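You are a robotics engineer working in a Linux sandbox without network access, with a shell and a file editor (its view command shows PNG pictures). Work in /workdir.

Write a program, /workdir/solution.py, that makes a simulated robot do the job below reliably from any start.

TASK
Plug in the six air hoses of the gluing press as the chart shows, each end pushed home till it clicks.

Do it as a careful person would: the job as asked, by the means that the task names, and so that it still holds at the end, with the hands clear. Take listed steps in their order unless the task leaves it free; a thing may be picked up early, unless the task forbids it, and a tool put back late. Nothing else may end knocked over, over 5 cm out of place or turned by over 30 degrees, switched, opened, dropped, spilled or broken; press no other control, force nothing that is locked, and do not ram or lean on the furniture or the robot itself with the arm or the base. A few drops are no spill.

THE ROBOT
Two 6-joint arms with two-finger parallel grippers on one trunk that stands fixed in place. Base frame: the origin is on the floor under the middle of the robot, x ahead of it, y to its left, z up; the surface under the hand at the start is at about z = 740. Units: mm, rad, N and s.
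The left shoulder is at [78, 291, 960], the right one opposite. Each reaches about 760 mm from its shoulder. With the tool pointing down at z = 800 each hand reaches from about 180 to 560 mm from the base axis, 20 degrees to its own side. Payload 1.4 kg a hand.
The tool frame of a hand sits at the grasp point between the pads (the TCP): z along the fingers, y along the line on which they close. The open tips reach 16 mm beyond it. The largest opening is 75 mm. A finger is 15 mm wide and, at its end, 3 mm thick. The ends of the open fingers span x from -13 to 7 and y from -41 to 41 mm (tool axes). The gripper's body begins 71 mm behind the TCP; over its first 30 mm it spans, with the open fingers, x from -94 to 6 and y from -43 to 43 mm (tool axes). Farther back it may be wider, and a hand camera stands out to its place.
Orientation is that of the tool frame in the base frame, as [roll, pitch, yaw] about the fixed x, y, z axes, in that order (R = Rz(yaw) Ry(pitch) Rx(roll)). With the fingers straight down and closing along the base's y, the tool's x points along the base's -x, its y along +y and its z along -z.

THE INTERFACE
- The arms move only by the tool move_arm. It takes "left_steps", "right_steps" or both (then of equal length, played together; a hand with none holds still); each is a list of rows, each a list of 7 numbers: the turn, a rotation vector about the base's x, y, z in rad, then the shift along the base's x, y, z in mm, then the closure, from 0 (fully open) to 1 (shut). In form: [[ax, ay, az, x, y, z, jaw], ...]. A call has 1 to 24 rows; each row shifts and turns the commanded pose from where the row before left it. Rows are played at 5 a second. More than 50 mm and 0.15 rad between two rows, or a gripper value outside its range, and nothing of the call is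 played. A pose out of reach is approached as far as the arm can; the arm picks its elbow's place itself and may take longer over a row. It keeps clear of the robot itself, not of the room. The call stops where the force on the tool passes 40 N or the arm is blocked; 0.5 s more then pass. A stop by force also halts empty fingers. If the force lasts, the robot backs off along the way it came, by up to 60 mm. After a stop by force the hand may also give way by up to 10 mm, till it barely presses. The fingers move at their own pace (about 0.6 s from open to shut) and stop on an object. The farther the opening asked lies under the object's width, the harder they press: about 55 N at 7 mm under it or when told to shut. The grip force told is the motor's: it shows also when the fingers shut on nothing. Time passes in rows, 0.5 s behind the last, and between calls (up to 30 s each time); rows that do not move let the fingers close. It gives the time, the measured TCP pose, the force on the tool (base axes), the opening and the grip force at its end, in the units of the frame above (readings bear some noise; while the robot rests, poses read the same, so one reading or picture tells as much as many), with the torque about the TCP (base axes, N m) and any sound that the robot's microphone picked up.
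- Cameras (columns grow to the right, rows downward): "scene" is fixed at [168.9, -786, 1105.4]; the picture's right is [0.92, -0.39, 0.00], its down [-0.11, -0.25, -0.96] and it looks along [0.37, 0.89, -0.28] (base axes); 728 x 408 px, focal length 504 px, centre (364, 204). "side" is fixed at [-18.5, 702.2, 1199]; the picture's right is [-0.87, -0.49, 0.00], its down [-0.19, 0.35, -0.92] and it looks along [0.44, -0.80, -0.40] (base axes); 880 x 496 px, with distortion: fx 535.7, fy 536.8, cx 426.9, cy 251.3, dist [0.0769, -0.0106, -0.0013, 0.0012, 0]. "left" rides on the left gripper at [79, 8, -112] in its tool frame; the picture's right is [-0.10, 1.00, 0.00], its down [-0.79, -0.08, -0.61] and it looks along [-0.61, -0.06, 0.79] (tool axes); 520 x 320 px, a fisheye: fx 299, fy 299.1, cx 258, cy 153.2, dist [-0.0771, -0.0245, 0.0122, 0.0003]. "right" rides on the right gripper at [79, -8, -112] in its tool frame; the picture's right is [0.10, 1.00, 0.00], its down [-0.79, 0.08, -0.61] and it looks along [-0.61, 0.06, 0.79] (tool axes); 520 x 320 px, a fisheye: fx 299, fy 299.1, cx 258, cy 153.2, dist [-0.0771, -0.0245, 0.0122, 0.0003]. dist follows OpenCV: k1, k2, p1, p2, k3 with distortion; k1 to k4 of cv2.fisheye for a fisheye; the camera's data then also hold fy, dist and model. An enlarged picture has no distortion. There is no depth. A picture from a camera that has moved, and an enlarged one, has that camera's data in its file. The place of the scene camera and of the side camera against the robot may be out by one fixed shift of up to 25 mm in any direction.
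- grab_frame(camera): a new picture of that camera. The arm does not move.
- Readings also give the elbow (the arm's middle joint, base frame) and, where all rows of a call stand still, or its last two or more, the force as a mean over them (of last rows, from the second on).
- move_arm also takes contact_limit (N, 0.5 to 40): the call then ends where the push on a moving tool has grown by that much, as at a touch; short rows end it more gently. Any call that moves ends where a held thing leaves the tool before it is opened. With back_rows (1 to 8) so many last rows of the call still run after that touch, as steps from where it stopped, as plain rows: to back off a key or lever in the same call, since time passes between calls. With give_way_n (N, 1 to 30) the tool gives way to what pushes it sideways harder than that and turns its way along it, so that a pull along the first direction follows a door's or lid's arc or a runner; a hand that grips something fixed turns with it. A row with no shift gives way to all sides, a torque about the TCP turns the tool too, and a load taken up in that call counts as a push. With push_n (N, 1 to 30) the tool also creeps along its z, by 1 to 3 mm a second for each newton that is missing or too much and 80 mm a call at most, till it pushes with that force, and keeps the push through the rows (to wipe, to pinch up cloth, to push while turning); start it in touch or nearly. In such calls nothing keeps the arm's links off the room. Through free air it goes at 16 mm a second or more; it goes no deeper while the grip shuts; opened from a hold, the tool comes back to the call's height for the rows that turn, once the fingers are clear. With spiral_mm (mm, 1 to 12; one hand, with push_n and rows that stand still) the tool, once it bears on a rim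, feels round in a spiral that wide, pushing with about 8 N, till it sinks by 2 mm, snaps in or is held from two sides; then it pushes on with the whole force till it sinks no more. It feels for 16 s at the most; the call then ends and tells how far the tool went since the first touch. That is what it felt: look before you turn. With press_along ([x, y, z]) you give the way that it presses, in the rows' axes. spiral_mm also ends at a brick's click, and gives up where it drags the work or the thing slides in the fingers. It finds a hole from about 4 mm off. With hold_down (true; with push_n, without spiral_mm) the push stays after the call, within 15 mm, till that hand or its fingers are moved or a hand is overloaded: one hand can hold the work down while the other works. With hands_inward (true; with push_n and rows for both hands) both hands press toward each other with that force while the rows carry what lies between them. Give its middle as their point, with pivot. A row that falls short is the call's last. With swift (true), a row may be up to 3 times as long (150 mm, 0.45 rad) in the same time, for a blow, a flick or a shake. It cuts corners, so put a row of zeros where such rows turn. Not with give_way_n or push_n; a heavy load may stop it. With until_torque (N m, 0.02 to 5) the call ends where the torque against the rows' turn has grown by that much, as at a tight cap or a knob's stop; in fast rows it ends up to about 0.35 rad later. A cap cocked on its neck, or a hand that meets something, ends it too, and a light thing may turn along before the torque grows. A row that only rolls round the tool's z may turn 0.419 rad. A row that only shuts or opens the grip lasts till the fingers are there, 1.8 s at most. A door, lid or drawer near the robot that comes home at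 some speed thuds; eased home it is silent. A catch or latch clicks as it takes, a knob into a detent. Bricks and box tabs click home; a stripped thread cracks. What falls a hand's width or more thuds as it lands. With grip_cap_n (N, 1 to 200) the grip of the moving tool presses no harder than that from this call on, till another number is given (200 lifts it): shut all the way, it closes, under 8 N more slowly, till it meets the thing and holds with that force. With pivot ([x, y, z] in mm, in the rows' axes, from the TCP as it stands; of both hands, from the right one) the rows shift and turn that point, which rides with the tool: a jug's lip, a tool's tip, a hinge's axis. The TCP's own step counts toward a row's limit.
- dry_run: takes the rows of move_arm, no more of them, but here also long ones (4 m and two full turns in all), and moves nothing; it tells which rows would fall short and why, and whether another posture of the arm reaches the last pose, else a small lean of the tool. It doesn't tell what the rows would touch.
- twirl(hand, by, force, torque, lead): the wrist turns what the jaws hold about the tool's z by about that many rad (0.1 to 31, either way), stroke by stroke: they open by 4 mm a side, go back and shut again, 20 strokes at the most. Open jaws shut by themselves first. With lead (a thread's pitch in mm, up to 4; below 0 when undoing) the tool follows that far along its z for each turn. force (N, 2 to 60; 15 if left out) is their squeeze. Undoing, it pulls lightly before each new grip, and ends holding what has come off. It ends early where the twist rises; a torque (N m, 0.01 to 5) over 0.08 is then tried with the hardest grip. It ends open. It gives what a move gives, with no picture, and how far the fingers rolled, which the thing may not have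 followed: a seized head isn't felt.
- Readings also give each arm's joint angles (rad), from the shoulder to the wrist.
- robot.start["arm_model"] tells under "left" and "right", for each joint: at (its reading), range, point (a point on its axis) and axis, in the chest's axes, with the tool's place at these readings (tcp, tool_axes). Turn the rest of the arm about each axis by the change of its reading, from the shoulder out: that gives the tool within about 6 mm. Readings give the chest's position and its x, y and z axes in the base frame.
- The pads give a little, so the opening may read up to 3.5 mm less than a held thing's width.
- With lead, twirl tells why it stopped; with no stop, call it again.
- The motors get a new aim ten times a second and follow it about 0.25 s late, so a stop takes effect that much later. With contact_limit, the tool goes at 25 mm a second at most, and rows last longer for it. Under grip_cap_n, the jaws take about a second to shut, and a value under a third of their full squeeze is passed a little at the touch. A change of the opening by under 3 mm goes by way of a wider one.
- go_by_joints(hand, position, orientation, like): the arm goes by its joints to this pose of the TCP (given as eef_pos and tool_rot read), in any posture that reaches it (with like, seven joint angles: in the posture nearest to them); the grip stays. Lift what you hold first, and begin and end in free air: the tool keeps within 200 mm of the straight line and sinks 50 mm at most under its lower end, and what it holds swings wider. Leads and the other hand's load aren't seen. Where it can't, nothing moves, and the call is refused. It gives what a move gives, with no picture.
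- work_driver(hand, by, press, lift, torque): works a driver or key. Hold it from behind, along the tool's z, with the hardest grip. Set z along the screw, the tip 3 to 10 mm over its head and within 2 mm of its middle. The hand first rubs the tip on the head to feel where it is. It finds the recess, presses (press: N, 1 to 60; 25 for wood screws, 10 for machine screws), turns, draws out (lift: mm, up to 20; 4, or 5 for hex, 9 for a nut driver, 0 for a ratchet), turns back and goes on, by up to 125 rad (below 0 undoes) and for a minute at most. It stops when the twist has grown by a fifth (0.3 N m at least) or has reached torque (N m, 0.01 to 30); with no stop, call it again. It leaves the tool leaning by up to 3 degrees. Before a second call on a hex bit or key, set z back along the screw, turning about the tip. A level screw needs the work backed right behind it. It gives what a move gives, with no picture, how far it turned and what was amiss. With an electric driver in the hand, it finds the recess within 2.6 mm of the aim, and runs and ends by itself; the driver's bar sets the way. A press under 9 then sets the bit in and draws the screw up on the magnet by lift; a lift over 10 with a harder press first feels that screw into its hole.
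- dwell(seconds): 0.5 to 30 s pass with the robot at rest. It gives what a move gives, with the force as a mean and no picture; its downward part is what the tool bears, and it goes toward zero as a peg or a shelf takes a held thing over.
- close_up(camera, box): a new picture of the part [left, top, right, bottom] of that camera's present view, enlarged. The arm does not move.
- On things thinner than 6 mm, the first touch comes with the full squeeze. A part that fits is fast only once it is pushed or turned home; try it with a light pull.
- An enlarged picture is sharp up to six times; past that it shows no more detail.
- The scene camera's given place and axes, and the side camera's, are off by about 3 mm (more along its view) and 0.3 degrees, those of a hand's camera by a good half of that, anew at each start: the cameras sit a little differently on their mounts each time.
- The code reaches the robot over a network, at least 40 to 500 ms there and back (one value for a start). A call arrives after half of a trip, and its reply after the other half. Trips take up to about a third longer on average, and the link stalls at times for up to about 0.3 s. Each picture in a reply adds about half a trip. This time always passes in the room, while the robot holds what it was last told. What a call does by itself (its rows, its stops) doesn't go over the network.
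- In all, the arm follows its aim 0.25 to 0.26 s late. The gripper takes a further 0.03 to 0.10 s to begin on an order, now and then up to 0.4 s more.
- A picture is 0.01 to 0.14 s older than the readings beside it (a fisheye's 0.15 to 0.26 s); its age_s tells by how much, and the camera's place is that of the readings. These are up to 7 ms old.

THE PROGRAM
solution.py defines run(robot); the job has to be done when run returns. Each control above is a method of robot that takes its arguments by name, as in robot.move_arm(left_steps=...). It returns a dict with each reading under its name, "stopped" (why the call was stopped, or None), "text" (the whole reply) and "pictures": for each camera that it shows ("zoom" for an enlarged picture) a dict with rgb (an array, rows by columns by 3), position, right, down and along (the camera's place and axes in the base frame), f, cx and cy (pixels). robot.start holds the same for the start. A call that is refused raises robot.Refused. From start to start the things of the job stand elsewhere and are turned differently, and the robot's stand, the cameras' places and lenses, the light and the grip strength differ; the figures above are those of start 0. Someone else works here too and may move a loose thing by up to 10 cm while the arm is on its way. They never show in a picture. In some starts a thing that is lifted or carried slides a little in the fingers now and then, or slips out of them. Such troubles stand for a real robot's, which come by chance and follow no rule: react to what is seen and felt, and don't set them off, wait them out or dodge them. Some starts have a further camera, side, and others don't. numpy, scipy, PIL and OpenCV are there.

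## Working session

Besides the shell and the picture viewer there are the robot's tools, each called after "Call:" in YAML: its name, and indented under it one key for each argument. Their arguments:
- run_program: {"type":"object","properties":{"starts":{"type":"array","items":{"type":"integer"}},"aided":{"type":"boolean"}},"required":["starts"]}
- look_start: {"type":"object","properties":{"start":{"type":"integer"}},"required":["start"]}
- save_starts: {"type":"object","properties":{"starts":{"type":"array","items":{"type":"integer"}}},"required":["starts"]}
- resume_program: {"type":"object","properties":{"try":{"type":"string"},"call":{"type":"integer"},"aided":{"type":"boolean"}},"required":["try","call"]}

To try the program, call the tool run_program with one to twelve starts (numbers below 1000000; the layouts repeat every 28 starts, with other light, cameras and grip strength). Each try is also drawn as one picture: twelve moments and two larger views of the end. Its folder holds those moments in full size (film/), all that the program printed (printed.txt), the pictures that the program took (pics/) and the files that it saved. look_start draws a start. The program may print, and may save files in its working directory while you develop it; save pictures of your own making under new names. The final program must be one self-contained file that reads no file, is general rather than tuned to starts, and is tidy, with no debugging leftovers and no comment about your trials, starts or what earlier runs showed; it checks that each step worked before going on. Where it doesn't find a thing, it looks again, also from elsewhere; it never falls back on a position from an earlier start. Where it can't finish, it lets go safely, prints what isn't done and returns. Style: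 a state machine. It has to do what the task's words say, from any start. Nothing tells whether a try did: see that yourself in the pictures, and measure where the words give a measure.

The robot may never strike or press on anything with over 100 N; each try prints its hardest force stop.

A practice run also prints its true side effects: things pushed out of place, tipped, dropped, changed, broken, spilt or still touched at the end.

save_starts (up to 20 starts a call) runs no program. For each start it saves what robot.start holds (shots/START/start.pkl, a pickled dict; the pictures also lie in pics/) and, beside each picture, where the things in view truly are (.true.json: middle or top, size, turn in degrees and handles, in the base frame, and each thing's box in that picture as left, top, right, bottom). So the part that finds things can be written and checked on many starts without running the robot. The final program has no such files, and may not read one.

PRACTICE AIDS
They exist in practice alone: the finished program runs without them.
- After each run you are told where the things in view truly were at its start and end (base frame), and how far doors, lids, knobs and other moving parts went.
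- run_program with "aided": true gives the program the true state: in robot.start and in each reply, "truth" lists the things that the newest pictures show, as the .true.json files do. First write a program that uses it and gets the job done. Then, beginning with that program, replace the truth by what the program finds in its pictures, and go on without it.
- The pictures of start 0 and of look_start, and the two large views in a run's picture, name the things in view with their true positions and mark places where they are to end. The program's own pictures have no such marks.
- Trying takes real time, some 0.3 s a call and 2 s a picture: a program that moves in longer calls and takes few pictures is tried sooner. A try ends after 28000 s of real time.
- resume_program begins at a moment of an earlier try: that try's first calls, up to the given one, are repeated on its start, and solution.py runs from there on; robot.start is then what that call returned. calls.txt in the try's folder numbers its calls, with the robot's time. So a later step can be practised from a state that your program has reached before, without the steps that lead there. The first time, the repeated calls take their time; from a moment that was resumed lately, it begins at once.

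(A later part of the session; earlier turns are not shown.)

```bash
cd /workdir && ls && wc -l src/*.py && cat build.sh
```

```text
__pycache__
arm.py
build.sh
calib1.py
calib2.py
core.py
dev.py
final.py
fitarm.py
fitarm2.py
kin.py
loc.py
mock.py
mont.py
pics
plug.py
recs.py
runs
seq.py
shots
solution.py
src
start0
t_clut.py
t_col.py
t_conv.py
t_cross.py
t_fing.py
t_held.py
t_hi.py
t_loc.py
t_plug.py
t_push.py
t_reach.py
t_stiff.py
t_top.py
tmp
v_find.py
v_fit.py
viz.py
  253 src/a_core.py
  227 src/b_plug.py
  165 src/c_arm.py
  366 src/d_job.py
   45 src/x_exp.py
   57 src/z_dev.py
 1113 total
#!/bin/bash
cd /workdir; cat src/a_core.py src/b_plug.py src/c_arm.py src/d_job.py > final.py
if [ "$1" = final ]; then cp final.py solution.py; else cat final.py src/z_dev.py > solution.py; fi
python3 -c "import final"
```

```bash
cd /workdir && cat src/d_job.py
```

```text
# The chart, in the order of work. The hoses that change sides come last, when the others can't be dragged along.
CHART = {"vacuum in": "black", "valve 6": "black", "valve 3": "green",
         "valve 1": "blue", "regulator out": "blue", "left clamp open": "green",
         "valve 4": "white", "right clamp open": "white",
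         "valve 2": "red", "left clamp shut": "red", "valve 5": "yellow", "right clamp shut": "yellow"}
LEAN = np.radians(40)
TRAVEL_Z, HANGING_Z = 100.0, 525.0
ATTEMPTS, INSPECTIONS = 12, 5
Grasp = namedtuple("Grasp", "hold lean flip")
PUSHING = Grasp(SLEEVE_HOLD, LEAN, 0.0)
Loose = namedtuple("Loose", "frame score clutter")


def grip_on(plug, grasp=PUSHING):
    """The tool's pose with its fingertips round a plug, as deep as the plug's underside."""
    axes = tool_axes(heading_of(plug) + grasp.flip, grasp.lean)
    depth = 16 + 6 * np.tan(grasp.lean) - RADIUS / np.cos(grasp.lean)
    return pose(axes, apply(plug, grasp.hold.along * X) - depth * axes[:, 2])


def at_port(port, x, aside=0.0, rise=0.0):
    return pose(position=[x, PORTS[port] + aside, PORT_Z + rise])


def raised(frame, by):
    return pose(frame[:3, :3], frame[:3, 3] + by * Z)


def facing(x, y, z, lean):
    return pose(tool_axes(0, lean), [x, y, z])


def above(grip):
    """The tool's pose for a close look before a grip."""
    return raised(grip @ pose(position=-30 * Z), 30)


def can_take(hand, plug, grasp=PUSHING):
    return hand.can_reach(grip_on(plug, grasp)) and hand.can_reach(above(grip_on(plug, grasp)))


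def vantage(x, y):
    """The tool's pose that shows a place on the bench between the open fingers."""
    return facing(np.clip(x - 90, -280, -150), y, 185, 0.1)


class Job:
    """The state machine: each state is a method that returns the next one."""

    def __init__(self, robot):
        survey = Survey()
        self.robot = robot
        self.hands = [Hand(robot, name, survey) for name in ("left", "right")]
        self.hand = self.hands[0]
        self.open_ports = list(CHART)
        self.hints = {colour: [] for colour in CHART.values()}
        self.attempts, self.relays, self.holds_tried = Counter(), Counter(), Counter()
        self.inspections = self.misses = 0
        self.port = self.plug = self.clutter = self.grasp = self.spot = self.landing = self.held = self.aimed = None

    def run(self):
        state, refusals = self.get_bearings, 0
        while state:
            try:
                state = state()
            except self.robot.Refused as refusal:
                print(f"A call was refused: {refusal}")
                refusals += 1
                state = self.let_go if refusals < 5 else None
        for port in self.open_ports:
            print(f"Not done: the {CHART[port]} hose is not plugged into {port}.")

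    # ---- helpers

    @property
    def colour(self):
        return CHART[self.port]

    @property
    def partner(self):
        return next(port for port in CHART if CHART[port] == self.colour and port != self.port)

    def changes_sides(self, plug):
        return self.partner in self.open_ports and abs(plug[1, 3] - (PORTS[self.port] + PORTS[self.partner]) / 2) > 230

    def holding(self):
        return self.grasp.hold.thinnest < self.hand.gap < self.grasp.hold.thickest

    def park(self, hand):
        hand.travel(facing(-250, 400 * hand.side, 220, 0.2), 150)

    def use(self, hand):
        if hand is not self.hand:
            self.park(self.hand)
            self.hand = hand
        return hand

    def look_at(self, x, y):
        """A picture of the bench round a place, by the hand in use if that is near enough."""
        hand = self.hand if y * self.hand.side > -70 and self.hand.can_reach(vantage(x, y)) else self.hands[int(y < 0)]
        self.use(hand).set_gap(WIDE)
        hand.travel(vantage(x, y), TRAVEL_Z)
        return hand.look()

    def examine(self, plug):
        """A plug of the last view, checked in an enlarged picture; None if it isn't one."""
        picture = self.hand.zoom(apply(plug, MIDDLE), 48)
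        fit = fit_either_way(picture, self.colour, plug, [0, 0, .1, 2.5, 2, 0])
        return Loose(fit.frame, fit.score, clutter(picture, self.colour, fit.frame)) if convincing(fit) else None

    def withdraw(self):
        """Opens the fingers a little and draws them back and up."""
        hand = self.hand
        hand.grip(max(hand.gap + 9, 15))
        back = raised(hand.tool @ pose(position=-20 * Z), 10)
        hand.go(back, raised(back, 40))

    # ---- states

    def get_bearings(self):
        """Each hand looks over its half of the bench, which places the press and the plugs."""
        self.park(self.hands[1])
        for y in (230, 90, -90, -230):
            picture = self.look_at(-130, y)
            for colour, plugs in self.hints.items():
                plugs += [plug for plug in find_plugs(picture, colour) if all(apart(plug, other) > 20 for other in plugs)]
        return self.choose_end

    def choose_end(self):
        """Takes the next open port; one that gives trouble is put off."""
        ports = [port for port in self.open_ports if self.attempts[port] < ATTEMPTS]
        if not ports:
            return self.inspect
        self.port = min(ports, key=lambda port: self.attempts[port] // 6)
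        self.attempts[self.port] += 1
        return self.find_plug

    def find_plug(self):
        """Finds the hose's loose plugs and takes the one on the port's side, or the clearer one to lift the hose by."""
        wanted = 1 + (self.partner in self.open_ports)
        hints = [plug[:2, 3] for plug in self.hints[self.colour]] or [np.array([-110, PORTS[self.port]])]
        centre = np.median(hints, axis=0)
        elsewhere = sorted(((x, y) for x in (-80, -210) for y in (340, 200, 60, -60, -200, -340)),
                           key=lambda place: np.linalg.norm(place - centre))
        found = []
        for count, place in enumerate([centre] + elsewhere):
            for plug in find_plugs(self.look_at(*place), self.colour):
                if all(apart(plug, other.frame) > 12 for other in found):
                    found += filter(None, [self.examine(plug)])
            if len(found) >= wanted or (found and count >= 2):
                break
        if not found:
            self.attempts[self.port] += ATTEMPTS // 2
            return self.choose_end
        found = sorted(found, key=lambda loose: -loose.score)[:wanted]
        self.hints[self.colour] = [loose.frame for loose in found]
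        side = np.sign(PORTS[self.port] - PORTS[self.partner])
        chosen = max(found, key=lambda loose: side * loose.frame[1, 3])
        if self.changes_sides(chosen.frame):
            chosen = min(found, key=lambda loose: loose.clutter[SLEEVE_HOLD] + 0.2 * abs(loose.frame[1, 3]))
        self.plug, self.clutter = chosen.frame, chosen.clutter
        return self.plan

    def plan(self):
        """Sends a clear plug straight to its port, if a hand reaches both."""
        self.spot, self.landing, self.grasp = None, None, PUSHING
        pushers = sorted((hand for hand in self.hands if PORTS[self.port] * hand.side > -60 and can_take(hand, self.plug)),
                         key=lambda hand: -hand.side * (PORTS[self.port] + 2 * self.plug[1, 3]))
        if not pushers or self.clutter[SLEEVE_HOLD] > 18 * 2 ** self.relays[self.port]:
            return self.plan_relay
        self.use(pushers[0])
        if self.changes_sides(self.plug):
            self.landing = free_spots(self.look_at(-150, 0), (-160, 0), reach=1.6)[0]
        return self.hover

    def plan_relay(self):
        """Chooses a hand, a hold and a free spot from where the plug can go to its port."""
        x, y = self.plug[:2, 3]
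        port_y = PORTS[self.port]
        if abs(port_y) > 60 and y * np.sign(port_y) < -30:
            y = 20 * np.sign(port_y)
        near = np.array([np.clip(x, -170, -100), np.clip(y, -350, 350)])
        places = free_spots(self.look_at(*near), near)
        holds = sorted(HOLDS, key=lambda hold: self.clutter[hold] + 12 * HOLDS.index(hold)
                       + 60 * self.holds_tried[self.port, hold])
        movers = sorted(self.hands, key=lambda hand: -hand.side * self.plug[1, 3])
        ways = [(hand, grasp) for hold in holds for lean in (LEAN, LEAN / 2, 0.0) for flip in (0.0, np.pi)
                for hand in movers for grasp in [Grasp(hold, lean, flip)] if can_take(hand, self.plug, grasp)]
        for heading in (0, 0.5, -0.5, 1.0, -1.0, 1.6, -1.6):
            for (hand, grasp), place in product(ways, places[::4]):
                if can_take(hand, lying(*place, heading), grasp):
                    self.spot, self.grasp = lying(*place, heading), grasp
                    self.use(hand)
                    return self.hover
        return self.choose_end

    def hover(self):
        """Looks at the plug again from close by, in case it has been moved."""
        hand = self.hand
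        hand.set_gap(NARROW + 10)
        hand.travel(above(grip_on(self.plug, self.grasp)), TRAVEL_Z)
        hand.look()
        fit = fit_plug(hand.zoom(apply(self.plug, MIDDLE), 40), self.colour, self.plug, [0, 0, .05, 2.5, 2.5, 0])
        if convincing(fit):
            self.plug = fit.frame
        elif self.attempts[self.port] % 3:
            return self.choose_end
        return self.pick_up

    def pick_up(self):
        """Grips the plug and draws it back, so that a hose that lies on its front slides off."""
        hand, goal = self.hand, grip_on(self.plug, self.grasp)
        self.holds_tried[self.port, self.grasp.hold] += 1
        hand.set_gap(self.grasp.hold.opening)
        hand.go(raised(goal, 30), raised(goal, 16), pace=15)
        hand.settle(raised(goal, 16))
        hand.touch_down(goal[2, 3] - (7 if self.plug[2, 3] < 20 else 1))
        hand.grip(SHUT)
        if not self.holding():
            self.withdraw()
            return self.choose_end
        short = apply(inv(self.plug), goal[:3, 3]) - apply(inv(self.plug), hand.tool[:3, 3])
        self.held = inv(goal) @ self.plug @ pose(position=short * [1, 0, 1])
        self.hints[self.colour] = [plug for plug in self.hints[self.colour] if apart(plug, self.plug) > 20]
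        drawn = hand.tool @ self.held @ pose(position=(self.grasp.hold.along - STEM) * X) @ inv(self.held)
        hand.go(raised(drawn, 5), raised(drawn, 35), pace=15)
        self.misses = 0
        if self.spot is not None:
            return self.relay
        return self.carry if self.landing is None else self.draw_clear

    def relay(self):
        """Lays the plug down on the chosen spot, coming from behind so that the hose trails straight."""
        self.relays[self.port] += 1
        behind = self.spot @ pose(position=-50 * X) @ inv(self.held)
        self.hand.travel(raised(behind, 25), 70, pace=20)
        self.hand.go(raised(self.spot @ inv(self.held), 10), pace=15)
        return self.let_go

    def let_go(self):
        """Sets down what the fingers hold."""
        hand = self.hand
        if self.held is not None:
            if self.holding():
                if hand.tool[0, 3] > -80:
                    hand.go(pose(position=(-85 - hand.tool[0, 3]) * X) @ hand.tool)
                hand.touch_down(hand.tool[2, 3] - (hand.tool @ self.held)[2, 3] + RADIUS - 3)
            self.hints[self.colour].append(hand.tool @ self.held)
            self.held = None
            self.withdraw()
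        return self.choose_end

    def draw_clear(self):
        """Lifts the hose out from under the others till it hangs free, and lays its other end down in the middle."""
        hand, (x, y) = self.hand, self.landing
        start = hand.tool[1, 3]
        side = np.sign(PORTS[self.port] - start)
        path = [facing(-110, start, 200, 0.9), facing(-120, start, 350, 1.3), facing(-130, start, HANGING_Z, 1.65)]
        for _ in range(4):
            if hand.go(*(goal for goal in path if goal[2, 3] > hand.tool[2, 3]), contact_limit=12):
                break
            hand.go(raised(hand.tool, -40))
        else:
            self.spot = lying(-120, start, 0)
            return self.relay
        if not self.holding():
            return self.let_go
        hand.go(facing(x + 40, y, HANGING_Z, 1.65), pace=14)
        hand.rest(2)
        hand.go(facing(x + 40, y, 465, 1.55), facing(x - 10, y + 60 * side, 370, 1.4),
                facing(x - 10, PORTS[self.port] + 70 * side, 250, 1.1),
                facing(-110, PORTS[self.port] + 40 * side, 130, 0.8), pace=14)
        self.hints[self.colour] = [lying(x, y, 0)]
        return self.carry

    def carry(self):
        """Brings the plug before its port; a long way is taken high, so that the hose sweeps nothing along."""
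        hand, goal = self.hand, at_port(self.port, -45, rise=8) @ inv(self.held)
        height = np.clip(0.6 * abs(goal[1, 3] - hand.tool[1, 3]), 70, 150)
        return self.line_up if hand.travel(goal, height, pace=20) and self.holding() else self.let_go

    def line_up(self):
        """Measures how the plug sits in the fingers; one that sits badly is laid down and taken anew."""
        hand = self.hand
        if not (hand.go(at_port(self.port, -29, rise=1) @ inv(self.held)) and self.holding()):
            return self.let_go
        hand.look()
        expected = hand.tool @ self.held
        fit = fit_plug(hand.zoom(apply(expected, MIDDLE), 22), self.colour, expected, [.25, .08, .02, 1.5, 1.5, 2])
        tilt = (inv(expected) @ fit.frame)[2, 0]
        if self.misses >= 3 or (abs(tilt) > 0.13 and self.relays[self.port] < 3):
            return self.take_anew
        tip = apply(fit.frame, MIDDLE) + (STEM * X - MIDDLE) @ expected[:3, :3].T + 26 * (tilt - np.clip(tilt, -.05, .05)) * Z
        self.aimed = inv(hand.tool) @ pose(expected[:3, :3], tip) @ pose(position=-STEM * X)
        return self.push

    def take_anew(self):
        near = np.array([-110, PORTS[self.port]])
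        self.hand.go(at_port(self.port, -50, rise=20) @ inv(self.held))
        self.hand.travel(vantage(*near) @ pose(turn(0.3 * Y)), TRAVEL_Z)
        self.spot = lying(*free_spots(self.hand.look(), near)[0], 0)
        return self.relay

    def push(self):
        """Steers the plug along the port's axis in short steps, making up for the arm's give, till it clicks."""
        hand = self.hand
        start, forward = hand.told, hand.survey.press()[:3, 0]
        aside, rise = (0.0, 0.8, -0.8)[self.misses], 1.0
        commanded, depth = np.zeros(6), (hand.tool @ self.aimed)[0, 3]
        for count in range(18):
            step = step_to(hand.told, hand.reading_for(at_port(self.port, depth, aside, rise) @ inv(self.aimed)))
            step *= 0.55 if count and depth < -14 else 0.9
            step[3:] += 4.5 * forward
            commanded += step
            went_on = hand.play([step / 2] * 2)
            lag = commanded - step_to(start, hand.told)
            clicked = "snap" in hand.heard or "click" in hand.heard
            depth, _, height = (hand.tool @ self.aimed)[:3, 3]
            missed = depth < -10 and (lag[3:] @ forward > 17 or (depth > -16 and height < PORT_Z - 3.5))
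            if clicked or missed or not went_on or lag[3:] @ forward > 40:
                break
        if went_on:
            hand.play([-lag / 4] * 4)
        if clicked:
            self.open_ports.remove(self.port)
            self.held = None
            self.withdraw()
            return self.choose_end
        self.misses += 1
        hand.go(pose(position=-22 * X) @ hand.tool, pace=10)
        return self.line_up

    def inspect(self):
        """Checks every port: a plug that stands out is pushed in anew, one that is missing is fetched again."""
        self.inspections += 1
        before, proud = len(self.open_ports), None
        ports = list(PORTS)[::self.hand.side]
        for group in (ports[first:first + 3] for first in range(0, 12, 3)):
            self.look_at(-60, np.mean([PORTS[port] for port in group]))
            for port in group:
                home = at_port(port, HOME_X - 1)
                picture = self.hand.zoom(apply(home, MIDDLE), 32)
                fit = max((fit_plug(picture, CHART[port], at_port(port, x), [.25, .01, .01, 2, .7, .5]) for x in (-2, -8)),
                          key=lambda fit: fit.score)
                if convincing(fit) and fit.frame[0, 3] > HOME_X - 2.8:
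                    self.open_ports = [other for other in self.open_ports if other != port]
                elif port not in self.open_ports:
                    self.open_ports.append(port)
                    self.hints[CHART[port]] = []
                    if convincing(fit):
                        proud = port, at_port(port, fit.frame[0, 3])
        if len(self.open_ports) <= before or self.inspections >= INSPECTIONS:
            return self.finish
        if proud is None:
            return self.choose_end
        (self.port, self.plug), self.clutter = proud, dict.fromkeys(HOLDS, 0)
        return self.plan

    def finish(self):
        self.park(self.hand)


def run(robot):
    Job(robot).run()
```

```bash
cd /workdir && cat src/a_core.py src/b_plug.py
```

```text
from collections import Counter, namedtuple
from itertools import product

import cv2
import numpy as np
from scipy.optimize import least_squares
from scipy.spatial.transform import Rotation

# The press in its own frame: x = 0 on the port face, y to the left, z = 0 on the bench.
BENCH_Z = 740.0
PORT_Z, HOME_X = 32.0, -1.5
PORTS = {"left clamp open": 295.0, "left clamp shut": 255.0, "regulator out": 172.0,
         "valve 1": 95.0, "valve 2": 57.0, "valve 3": 19.0,
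         "valve 4": -19.0, "valve 5": -57.0, "valve 6": -95.0,
         "vacuum in": -172.0, "right clamp open": -255.0, "right clamp shut": -295.0}
PORT_Y = np.array(list(PORTS.values()))
LABELS = ([(y, 50.0, 15.1, 5.6) for y in PORT_Y]
          + [(y, 67.0, half, 6.1) for y, half in ((275, 42.1), (172, 28.1), (0, 114.1), (-172, 28.1), (-275, 42.1))])
X, Y, Z = np.eye(3)


def turn(vector):
    return Rotation.from_rotvec(vector).as_matrix()


def turn_of(matrix):
    return Rotation.from_matrix(matrix).as_rotvec()


def pose(rotation=np.eye(3), position=np.zeros(3)):
    out = np.eye(4)
    out[:3, :3], out[:3, 3] = rotation, position
    return out


def apply(frame, points):
    return np.asarray(points, float) @ frame[:3, :3].T + frame[:3, 3]


def nudge(frame, step):
    """Turns a frame about its own origin and shifts it, both in the outer axes."""
    return pose(turn(step[:3]) @ frame[:3, :3], frame[:3, 3] + step[3:])


def step_to(frame, goal):
    return np.r_[turn_of(goal[:3, :3] @ frame[:3, :3].T), goal[:3, 3] - frame[:3, 3]]


def unit(vector):
    return vector / np.maximum(np.linalg.norm(vector, axis=-1, keepdims=True), 1e-9)


def tool_axes(heading, lean):
    """The tool facing `heading`, its fingers leaning forward from straight down by `lean`."""
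    return turn(heading * Z) @ turn(-lean * Y) @ np.diag([-1.0, 1.0, -1.0])


def mean_over(layer, mask):
    return cv2.filter2D(layer, -1, (mask / mask.sum()).astype(np.float32))


inv = np.linalg.inv


class Picture:
    """A camera picture with its lens; `frame` is the camera's pose in the press frame."""

    def __init__(self, data):
        self.rgb = np.asarray(data["rgb"]).astype(np.float32)
        self.focal = np.array([data["f"], data.get("fy", data["f"])], float)
        self.centre = np.array([data["cx"], data["cy"]], float) - 0.5
        self.fisheye = np.array(data["dist"], float) if data.get("model") == "fisheye" else None
        u, _, vt = np.linalg.svd(np.array([data["right"], data["down"], data["along"]], float).T)
        self.told = pose(u @ vt, data["position"])
        self.frame = self.told

    def pixels(self, points, frame=None):
        frame = self.frame if frame is None else frame
        v = (np.asarray(points, float) - frame[:3, 3]) @ frame[:3, :3]
        if self.fisheye is None:
            return v[..., :2] / np.maximum(v[..., 2:], 1e-3) * self.focal + self.centre
        r = np.maximum(np.hypot(v[..., 0], v[..., 1]), 1e-9)
        angle = np.arctan2(r, v[..., 2])
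        bent = angle * np.polyval(np.r_[self.fisheye[::-1], 1.0], np.minimum(angle, 1.2) ** 2)
        return v[..., :2] * (bent / r)[..., None] * self.focal + self.centre

    def inside(self, uv, margin=2):
        height, width = self.rgb.shape[:2]
        return ((uv >= margin) & (uv <= [width - 1 - margin, height - 1 - margin])).all(-1)

    def sample(self, layer, points, frame=None):
        """Values of an image layer at a 2-D array of 3-D points."""
        return cv2.remap(layer, self.pixels(points, frame).astype(np.float32), None, cv2.INTER_LINEAR)


class Chain:
    """The joints of one arm."""
    USED = [0, 1, 3, 4, 5, 6]
    READY = np.array([0.3, 0.6, 1.5, 0.3, 1.57, 0.0])

    def __init__(self, model, chest):
        self.rest = np.array(model["at"], float)[self.USED]
        self.limits = np.array(model["range"], float)[self.USED]
        self.points = np.array(model["point"], float)[self.USED] + chest
        self.axes = unit(np.array(model["axis"], float)[self.USED])
        u, _, vt = np.linalg.svd(np.array(model["tool_axes"], float).T)
        self.tool = pose(u @ vt, np.array(model["tcp"], float) + chest)

    def forward(self, angles):
        """The tool's pose, and how it turns and shifts with each joint."""
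        frame, axes, points = np.eye(4), [], []
        for rotation, axis, point in zip(turn(self.axes * (angles - self.rest)[:, None]), self.axes, self.points):
            axes.append(frame[:3, :3] @ axis)
            points.append(apply(frame, point))
            frame = frame @ pose(rotation, point - rotation @ point)
        frame = frame @ self.tool
        return frame, np.c_[axes, np.cross(axes, frame[:3, 3] - points)].T

    def solve(self, goal, angles):
        """Joint angles for a pose, and whether they reach it with room to spare."""
        weight = np.array([1, 1, 1, 1 / 300, 1 / 300, 1 / 300])
        low, high = self.limits[:, 0] + [.05, .05, .3, .05, .05, .05], self.limits[:, 1] - .05
        for _ in range(40):
            frame, jacobian = self.forward(angles)
            miss, jacobian = step_to(frame, goal) * weight, jacobian * weight[:, None]
            if np.linalg.norm(miss) < 1e-3:
                return angles, True
            step = jacobian.T @ np.linalg.solve(jacobian @ jacobian.T + 1e-3 * np.eye(6), miss)
            angles = np.clip(angles + step * min(1, 0.4 / np.abs(step).max()), low, high)
        return angles, False


def label_edges():
    """Points along the labels' borders, with outward normals."""
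    points, normals = [], []
    for y, z, half_width, half_height in LABELS:
        for side in (1, -1):
            for t in np.arange(3 - half_width, half_width - 2.5, 3.0):
                points.append((0, y + t, z + side * half_height))
                normals.append(side * Z)
            for t in (-3, 0, 3):
                points.append((0, y + side * half_width, z + t))
                normals.append(side * Y)
    return np.array(points), np.array(normals)


EDGE_POINTS, EDGE_NORMALS = label_edges()


def port_marks(picture):
    """Places on the port face that look like a port with its label, and how strongly."""
    ys, zs = np.arange(-380.0, 381), np.arange(-30.0, 111)
    face = picture.sample(picture.rgb, np.stack(np.broadcast_arrays(0.0, ys, zs[:, None]), -1))
    blue = np.clip((face[..., 2] - face[..., :2].max(2)) / (face.mean(2) + 10), -0.1, 0.5)
    pale = np.log(cv2.morphologyEx(face.min(2), cv2.MORPH_CLOSE, np.ones((4, 4))) + 25)
    dz, dy = np.mgrid[-28:29, -20:21]

    def contrast(layer, inner, *outer):
        return mean_over(layer, inner) - np.max([mean_over(layer, mask) for mask in outer], axis=0)

    radius = np.hypot(dy, dz)
    ring = contrast(blue, np.abs(radius - 8.7) < 1.3, radius < 5.5, np.abs(radius - 13) < 1.3)
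    across, up = np.abs(dy), np.abs(dz - 18)
    label = contrast(pale, (across <= 14) & (up <= 4), (across <= 13) & (dz >= 25) & (dz <= 27),
                     (across <= 13) & (dz >= 9) & (dz <= 11), (np.abs(dy - 18) <= 1) & (up <= 4),
                     (np.abs(dy + 18) <= 1) & (up <= 4))
    score = np.clip(ring / 0.15, 0, 1.5) + np.clip(label / 0.2, 0, 1.5)
    score = cv2.GaussianBlur(score + 0.2 * (ring + label), None, 1.0)
    rows, columns = np.nonzero((score == cv2.dilate(score, np.ones((15, 15)))) & (score > 0.45))
    order = np.argsort(-score[rows, columns])[:20]
    rows, columns = rows[order], columns[order]
    return np.c_[np.zeros(len(rows)), ys[columns], zs[rows]], score[rows, columns]


def match_ports(picture, spread):
    """The camera pose that puts the most marks on ports, near the expected pose."""
    marks, strength = port_marks(picture)
    ports = np.c_[np.zeros(12), PORT_Y, np.full(12, PORT_Z)]
    seen, expected = picture.pixels(marks), picture.pixels(ports)
    slope = np.stack([(picture.pixels(ports, nudge(picture.frame, step)) - expected) / step.sum()
                      for step in np.diag([1e-3] * 3 + [0.1] * 3)], -1)
    noise = 1.2 * np.linalg.norm(picture.pixels(ports + Z) - expected, axis=1) + 0.7
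    best = (0.0, [])
    for first in np.ndindex(min(len(marks), 8), 12):
        step, cover, pairs, total = np.zeros(6), spread, [], 0.0
        free = np.ones((len(marks), 12), bool) & picture.inside(expected, -40)
        while True:
            miss = seen[:, None] - expected - slope @ step
            width = slope @ cover @ slope.transpose(0, 2, 1) + noise[:, None, None] ** 2 * np.eye(2)
            distance = np.where(free, np.einsum("mpi,pij,mpj->mp", miss, inv(width), miss), np.inf)
            mark, port = np.unravel_index((distance - 4 * strength[:, None]).argmin(), free.shape) if pairs else first
            if distance[mark, port] > 12:
                break
            gain = cover @ slope[port].T @ inv(width[port])
            step, cover = step + gain @ miss[mark, port], cover - gain @ slope[port] @ cover
            total += 1 + strength[mark] - distance[mark, port] / 10
            pairs.append((mark, port))
            free[mark], free[:, port] = False, False
        if total > best[0]:
            best = (total, pairs)
    if not best[1]:
        return picture.frame, 0
    mark, port = np.array(best[1]).T
    prior = np.linalg.cholesky(inv(spread)).T
    fit = least_squares(lambda s: np.r_[((picture.pixels(ports[port], nudge(picture.frame, s)) - seen[mark])
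                                         / noise[port, None]).ravel(), prior @ s],
                        np.zeros(6), x_scale=[.01] * 3 + [1] * 3, loss="soft_l1")
    return nudge(picture.frame, fit.x), len(mark)


def find_label_edges(picture, frame, reach):
    """For the label border points that show: the point, its pixel, and the border's normal there."""
    along = np.cross(X, EDGE_NORMALS)
    offsets = np.arange(-reach - 1, reach + 1.01, 0.25)
    line = EDGE_POINTS[:, None] + offsets[:, None] * EDGE_NORMALS[:, None]
    pale = picture.rgb.min(2)
    profile = np.mean([picture.sample(pale, line + t * along[:, None], frame) for t in (-1, 0, 1)], axis=0)
    drop = profile[:, :-4] - profile[:, 4:]
    k, i = np.clip(drop.argmax(1), 1, drop.shape[1] - 2), np.arange(len(drop))
    before, peak, after = drop[i, k - 1], drop[i, k], drop[i, k + 1]
    shift = offsets[k + 2] + 0.125 * (before - after) / np.minimum(before - 2 * peak + after, -1e-3)
    found = EDGE_POINTS + shift[:, None] * EDGE_NORMALS
    pixel = picture.pixels(found, frame)
    tangent = unit(picture.pixels(found + along, frame) - pixel)
    normal = np.c_[tangent[:, 1], -tangent[:, 0]]
    scale = np.abs(((picture.pixels(found + EDGE_NORMALS, frame) - pixel) * normal).sum(1))
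    good = ((peak >= np.maximum(before, after)) & (peak > 0.07 * profile[i, k]) & (profile[i, k] > 55)
            & (profile.min(1) > 10) & (scale > 0.6) & picture.inside(pixel, 4))
    return EDGE_POINTS[good], pixel[good], normal[good], 0.3 + 0.1 * scale[good]


def sight_press(picture, spread):
    """The camera's pose from the press's labels: (step from the expected pose, its covariance), or None."""
    prior = np.linalg.cholesky(inv(spread)).T
    frame, matched = match_ports(picture, spread)
    if not matched:
        return None
    step = step_to(picture.frame, frame)
    for reach in (2.5, 1.5, 1.0):
        points, pixel, normal, noise = find_label_edges(picture, nudge(picture.frame, step), reach)
        if len(points) < 25:
            return None

        def misses(s):
            return ((picture.pixels(points, nudge(picture.frame, s)) - pixel) * normal).sum(1) / noise

        fit = least_squares(lambda s: np.r_[misses(s), 3 * prior @ s], step, x_scale=[.01] * 3 + [1] * 3, loss="cauchy")
        step = fit.x
    close = np.abs(misses(step)) < 1.2
    if close.sum() < 25 or close.mean() < 0.55:
        return None
    slope = np.stack([(misses(step + d) - misses(step)) / d.sum() for d in np.diag([1e-4] * 3 + [0.01] * 3)], -1)[close]
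    return step, inv(slope.T @ slope / 9 + 1e-3 * inv(spread))

# A plug in its own frame: x along it, 0 at the nut's front. Sections from the hose to the stem's tip.
STEM, NUT, SLEEVE, CONE = 12.0, -8.0, -25.0, -29.0
RADIUS, STEM_RADIUS, NECK_RADIUS, HOSE_RADIUS = 7.0, 3.0, 3.3, 2.3
MIDDLE = -14 * X
# The fingers can take a plug by its sleeve, its nut or its hose: where, how wide they open, and the gap they shut to.
Hold = namedtuple("Hold", "along opening thinnest thickest")
SLEEVE_HOLD = Hold(-18.0, 24.0, 12.5, 17.0)
HOLDS = (SLEEVE_HOLD, Hold(-2.0, 26.0, 11.0, 18.0), Hold(-42.0, 15.0, 0.8, 7.0))
MAP_STEP = 1.5
MAP_X, MAP_Y = np.arange(-340.0, 1, MAP_STEP), np.arange(-500.0, 501, MAP_STEP)
Fit = namedtuple("Fit", "frame score sleeve brass outline beside")


def ramp(value, low, high):
    return np.clip((value - low) / (high - low), 0, 1)


def bench_colour(picture):
    """The bench's colour in a picture: the white balance and the exposure."""
    grid = np.stack(np.broadcast_arrays(np.arange(-260.0, -15, 6), np.arange(-420.0, 421, 6)[:, None], 0.0), -1)
    seen = picture.sample(picture.rgb, grid)[picture.inside(picture.pixels(grid), 6)]
    seen = seen[seen.mean(1) > 0.7 * np.percentile(seen.mean(1), 75)]
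    return np.median(seen, axis=0)


def colour_layers(rgb, bench):
    """For each hose colour and for brass, how well each pixel fits it (0 to 1)."""
    red, green, blue = np.moveaxis(np.log(rgb / bench + 0.08), -1, 0)
    low, high = np.minimum(np.minimum(red, green), blue), np.maximum(np.maximum(red, green), blue)
    grey = ramp(high - low, 0.45, 0.25)
    golden = ramp(np.minimum(green - blue, 1.6 * (green - blue) - (red - green)), 0.15, 0.5) * ramp(red - green, -0.15, 0.0)
    layers = {"blue": ramp(np.minimum(blue - red - 0.2, 2 * (blue - green)), 0.15, 0.55),
              "red": ramp(red - green - 1.2 * np.abs(green - blue), 0.15, 0.5),
              "green": ramp(np.minimum(green - red, 1.5 * (green - blue)), 0.15, 0.5),
              "yellow": golden, "brass": golden,
              "white": ramp(low, 0.17, 0.42) * grey,
              "black": ramp(high, -0.3, -0.65) * grey}
    return {name: layer.astype(np.float32) for name, layer in layers.items()}


def in_plug(points):
    """Whether points of the plug's frame lie inside it or the start of its hose."""
    x, y, z = np.moveaxis(points, -1, 0)
    round_part = np.interp(x, [CONE - 8, CONE - .01, CONE, SLEEVE, 0, .01, STEM],
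                           [HOSE_RADIUS, HOSE_RADIUS, NECK_RADIUS, RADIUS, RADIUS, STEM_RADIUS, STEM_RADIUS], 0, 0)
    flats = np.maximum(np.abs(z), 0.5 * np.abs(z) + 0.866 * np.abs(y))
    return np.where((x > NUT) & (x < 0), flats < RADIUS - 0.1, np.hypot(y, z) < round_part - 0.1)


def ring(x, radius, angles):
    return np.stack(np.broadcast_arrays(x, radius * np.cos(angles), radius * np.sin(angles)), -1).reshape(-1, 3)


def plug_outline(frame, camera):
    """What shows of a plug to a camera: edge points, their directions, and points on its sleeve, its brass and
    round it, all in the plug's frame."""
    eye = apply(inv(frame), camera)

    def shows(points, start=0.25):
        steps = np.arange(start, 45, 0.5)[:, None, None]
        return ~in_plug(points + steps * unit(eye - points)).any(0) & (apply(frame, points)[:, 0] < HOME_X + 1)

    edges, ways = [], []
    around = np.linspace(0, 2 * np.pi, 36, endpoint=False)
    for x, radius, angles in ((SLEEVE, RADIUS, around), (NUT, RADIUS, around), (STEM, STEM_RADIUS, around[::3])):
        edges.append(ring(x, radius, angles))
        ways.append(ring(0, 1, angles + np.pi / 2))
    facing = np.arctan2(eye[2], eye[1])
    for radius, xs in ((RADIUS, np.arange(SLEEVE + 1, NUT, 1.5)), (STEM_RADIUS, np.arange(1, STEM, 1.5))):
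        limb = np.arccos(min(radius / np.hypot(eye[1], eye[2]), 1))
        edges.append(ring(xs[:, None], radius, facing + np.array([limb, -limb])))
        ways.append(np.tile(X, (len(edges[-1]), 1)))
    corners = ring(0, RADIUS / 0.866, np.arange(7) * np.pi / 3)
    for a, b in zip(corners[:-1], corners[1:]):
        edges.append(a + np.linspace(0.1, 0.9, 6)[:, None] * (b - a))
        ways.append(np.tile(unit(b - a), (6, 1)))
        edges.append(a + np.linspace(NUT + 1, -1, 3)[:, None] * X)
        ways.append(np.tile(X, (3, 1)))
    edges, ways = np.concatenate(edges), np.concatenate(ways)
    sleeve = np.r_[ring(np.arange(SLEEVE + 1, NUT, 2.0)[:, None], RADIUS, around[::2]),
                   ring(CONE + 1.5, 4.8, around[::2]), ring(CONE + 3, 6.2, around[::2])]
    flats = np.concatenate([corners[:-1] + t * np.diff(corners, axis=0) for t in (0.25, 0.5, 0.75)])
    brass = np.r_[(flats + np.arange(NUT + 1, 0, 1.5)[:, None, None] * X).reshape(-1, 3),
                  ring(np.arange(2, STEM, 2.0)[:, None], STEM_RADIUS, around[::4])]
    halo = np.r_[ring(np.arange(SLEEVE - 1, 2, 3.0)[:, None], RADIUS + 2.5, around[::2]),
                 ring(np.arange(4, STEM + 3, 2.0)[:, None], STEM_RADIUS + 2.5, around[::3]),
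                 ring(np.arange(STEM + 3, STEM + 9, 1.5)[:, None], 0.5, around[::9]), ring(CONE - 3, 6.0, around[::2])]
    visible = shows(edges)
    return (edges[visible], ways[visible], sleeve[shows(sleeve)], brass[shows(brass)], halo[shows(halo, -45)])


def fit_plug(picture, colour, frame, spread, rounds=(1.2, 0.8, 0.8, 0.5, 0.5, 0.35, 0.35)):
    """Fits the plug's model to a picture, near `frame`. `spread` is the expected error of turn and shift
    in the plug's axes. """
    random = np.random.default_rng(0)
    centre = picture.pixels(frame[:3, 3])
    scale = picture.focal[0] / np.linalg.norm(frame[:3, 3] - picture.frame[:3, 3])
    corner = np.maximum(centre - 55 * scale, 0).astype(int)
    window = np.s_[corner[1]:int(centre[1] + 55 * scale), corner[0]:int(centre[0] + 55 * scale)]
    shade = np.log(picture.rgb[window] + 20)
    paint = np.dstack([picture.layers[colour][window], picture.layers["brass"][window]])
    spread = np.asarray(spread, float)
    mean, root = np.zeros(6), np.eye(6)
    middle = pose(position=MIDDLE)

    def frames_of(draws):
        steps = draws * spread
        frames = np.tile(np.eye(4), (len(steps), 1, 1))
        frames[:, :3, :3], frames[:, :3, 3] = turn(steps[:, :3]), steps[:, 3:]
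        return frame @ middle @ frames @ inv(middle)

    for blur in rounds:
        best = frames_of(mean[None])[0]
        if apply(best, NUT * X)[0] > HOME_X - 2:
            return Fit(frame, 0, 0, 0, 0, 0)
        edges, ways, sleeve, brass, halo = plug_outline(best, picture.frame[:3, 3])
        sigma = max(blur * scale, 0.6)
        soft, soft_paint = cv2.GaussianBlur(shade, None, sigma), cv2.GaussianBlur(paint, None, sigma)
        dx, dy = (cv2.Sobel(soft, -1, *order, scale=sigma / 8) for order in ((1, 0), (0, 1)))
        tensor = np.dstack([(dx * dx).sum(2), (dx * dy).sum(2), (dy * dy).sum(2)])
        way = picture.pixels(apply(best, edges + ways)) - picture.pixels(apply(best, edges))
        length = np.linalg.norm(way, axis=1)
        a, b = unit(way).T
        draws = mean + np.r_[np.zeros((1, 6)), random.standard_normal((300, 6))] @ root.T
        frames = frames_of(draws)

        def read(layer, points):
            placed = points @ frames[:, :3, :3].transpose(0, 2, 1) + frames[:, None, :3, 3]
            return cv2.remap(layer, (picture.pixels(placed) - corner).astype(np.float32), None, cv2.INTER_LINEAR)

        across = np.sqrt(np.maximum((read(tensor, edges) * np.c_[b * b, -2 * a * b, a * a]).sum(2), 0))
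        outline = (across / (across + 0.15)) @ length / length.sum()
        on_sleeve, on_brass = read(soft_paint, sleeve)[..., 0].mean(1), read(soft_paint, brass)[..., 1].mean(1)
        beside = read(soft_paint, halo).max(2).mean(1)
        score = 2 * outline + 0.5 * (on_sleeve + on_brass - beside) - 0.004 * (draws ** 2).sum(1)
        elite = draws[np.argsort(-score)[:24]]
        mean, root = elite[:12].mean(0), np.linalg.cholesky(1.5 * np.cov(elite.T) + 1e-4 * np.eye(6))
    top = score.argmax()
    return Fit(frames_of(mean[None])[0], score[top], on_sleeve[top], on_brass[top], outline[top], beside[top])


def fit_either_way(picture, colour, frame, spread):
    """A yellow sleeve looks like brass, so such a plug is tried end for end too."""
    frames = [frame, frame @ pose(turn(np.pi * Z), -27 * X)] if colour == "yellow" else [frame]
    return max((fit_plug(picture, colour, frame, spread) for frame in frames), key=lambda fit: fit.score)


def convincing(fit):
    return fit.outline > 0.33 and fit.sleeve > 0.15 and fit.brass > 0.2 and fit.score > 1.05


def lying(x, y, heading):
    return pose(turn(heading * Z), [x, y, RADIUS])


def heading_of(frame):
    """Which way a plug or a tool faces, seen from above."""
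    return np.arctan2(-frame[0, 1], frame[1, 1])


def top_view(picture, layer, height):
    """A layer of a picture as a map of the bench; what the fingers hide counts as empty."""
    return picture.sample(layer * picture.free, np.stack(np.broadcast_arrays(MAP_X, MAP_Y[:, None], height), -1))


def find_plugs(picture, colour):
    """The frames of the plugs of one colour that lie on the bench, best first."""
    paint, brass = (top_view(picture, picture.layers[name], 12.0) for name in (colour, "brass"))
    dy, dx = np.mgrid[-16:17, -16:17] * MAP_STEP
    headings = np.linspace(-np.pi, np.pi, 24, endpoint=False)
    scores = []
    for heading in headings:
        along = dx * np.cos(heading) + dy * np.sin(heading) - 10
        aside = np.abs(dy * np.cos(heading) - dx * np.sin(heading))
        scores.append(np.minimum(mean_over(paint, (along > SLEEVE + 1) & (along < NUT - 1) & (aside < 4.5)),
                                 mean_over(brass, (along > NUT + 1) & (along < -1) & (aside < 4.5)))
                      + 0.2 * mean_over(brass, (along > 0) & (along < 8) & (aside < 2))
                      - 0.3 * mean_over(np.maximum(paint, brass), (along > SLEEVE) & (along < 8) & (np.abs(aside - 12) < 2)))
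    best = np.max(scores, axis=0)
    rows, columns = np.nonzero((best == cv2.dilate(best, np.ones((11, 11)))) & (best > 0.28))
    fits = []
    for k in np.argsort(-best[rows, columns])[:5]:
        row, column = rows[k], columns[k]
        heading = headings[np.argmax([score[row, column] for score in scores])]
        frame = lying(MAP_X[column], MAP_Y[row], heading) @ pose(position=10 * X)
        if frame[0, 3] < -8:
            fits.append(fit_either_way(picture, colour, frame, [0, 0, 0.25, 3.5, 2.5, 0]))
    found = []
    for fit in sorted(fits, key=lambda fit: -fit.score):
        whole = picture.sample(picture.free, apply(fit.frame, [[[CONE, 0, 0], [NUT, 0, 0], [STEM / 2, 0, 0]]])).min() > 0.5
        if whole and fit.frame[0, 3] < -10 and fit.sleeve > 0.25 and fit.brass > 0.25 and all(apart(fit.frame, other) > 12 for other in found):
            found.append(fit.frame)
    return found


def apart(plug, other):
    return np.linalg.norm(apply(plug, MIDDLE) - apply(other, MIDDLE))


def clutter(picture, colour, plug):
    """For each hold, the area (mm2) of other hoses or plugs that lie where the fingers would go."""
    own = np.zeros(picture.rgb.shape[:2], np.float32)
    around = np.linspace(0, 2 * np.pi, 12, endpoint=False)
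    for sections in (((CONE - 1, 5), (SLEEVE - 1, 8.5), (1.5, 9.5)), ((0, 5), (STEM + 2, 5)), ((CONE, 4.5), (CONE - 35, 9))):
        points = np.concatenate([ring(x, radius, around) for x, radius in sections])
        cv2.fillConvexPoly(own, cv2.convexHull(picture.pixels(apply(plug, points)).round().astype(np.int32)), 1)
    coloured = [picture.layers[name] for name in ("red", "green", "blue") if name != colour]
    foreign = np.maximum(np.max(coloured, axis=0), (1 - own) * np.max(list(picture.layers.values()), axis=0))
    foreign = ramp(foreign, 0.35, 0.65)
    areas = {}
    for hold in HOLDS:
        x, y = np.meshgrid(hold.along + np.arange(-15, 11), np.arange(-hold.opening / 2 - 4, hold.opening / 2 + 4.1))
        areas[hold] = max(picture.sample(foreign, apply(plug, np.dstack([x, y, 0 * x + z]))).sum() for z in (-3, 8))
    return areas


def free_spots(picture, near, reach=1.0):
    """Places to lay a plug down, the clearest and nearest first; `reach` scales the room that it is given."""
    taken = top_view(picture, np.max(list(picture.layers.values()), axis=0), 5.0)
    taken += 0.05 * (1 - top_view(picture, np.ones_like(picture.free), 5.0))
    dy, dx = np.mgrid[-45:46, -45:46] * MAP_STEP
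    weight = np.exp(-((dx + 16) / (28 * reach ** 0.5)) ** 4 - (dy / (22 * reach)) ** 4)
    cost = (2000 * mean_over(taken, weight) + np.hypot(0.7 * (MAP_X - near[0]), MAP_Y[:, None] - near[1]))[::6, ::6]
    cost[:, (MAP_X[::6] > -65) | (MAP_X[::6] < -205)] = np.inf
    rows, columns = np.unravel_index(np.argsort(cost, axis=None)[:40:2], cost.shape)
    return np.c_[MAP_X[6 * columns], MAP_Y[6 * rows]]
```

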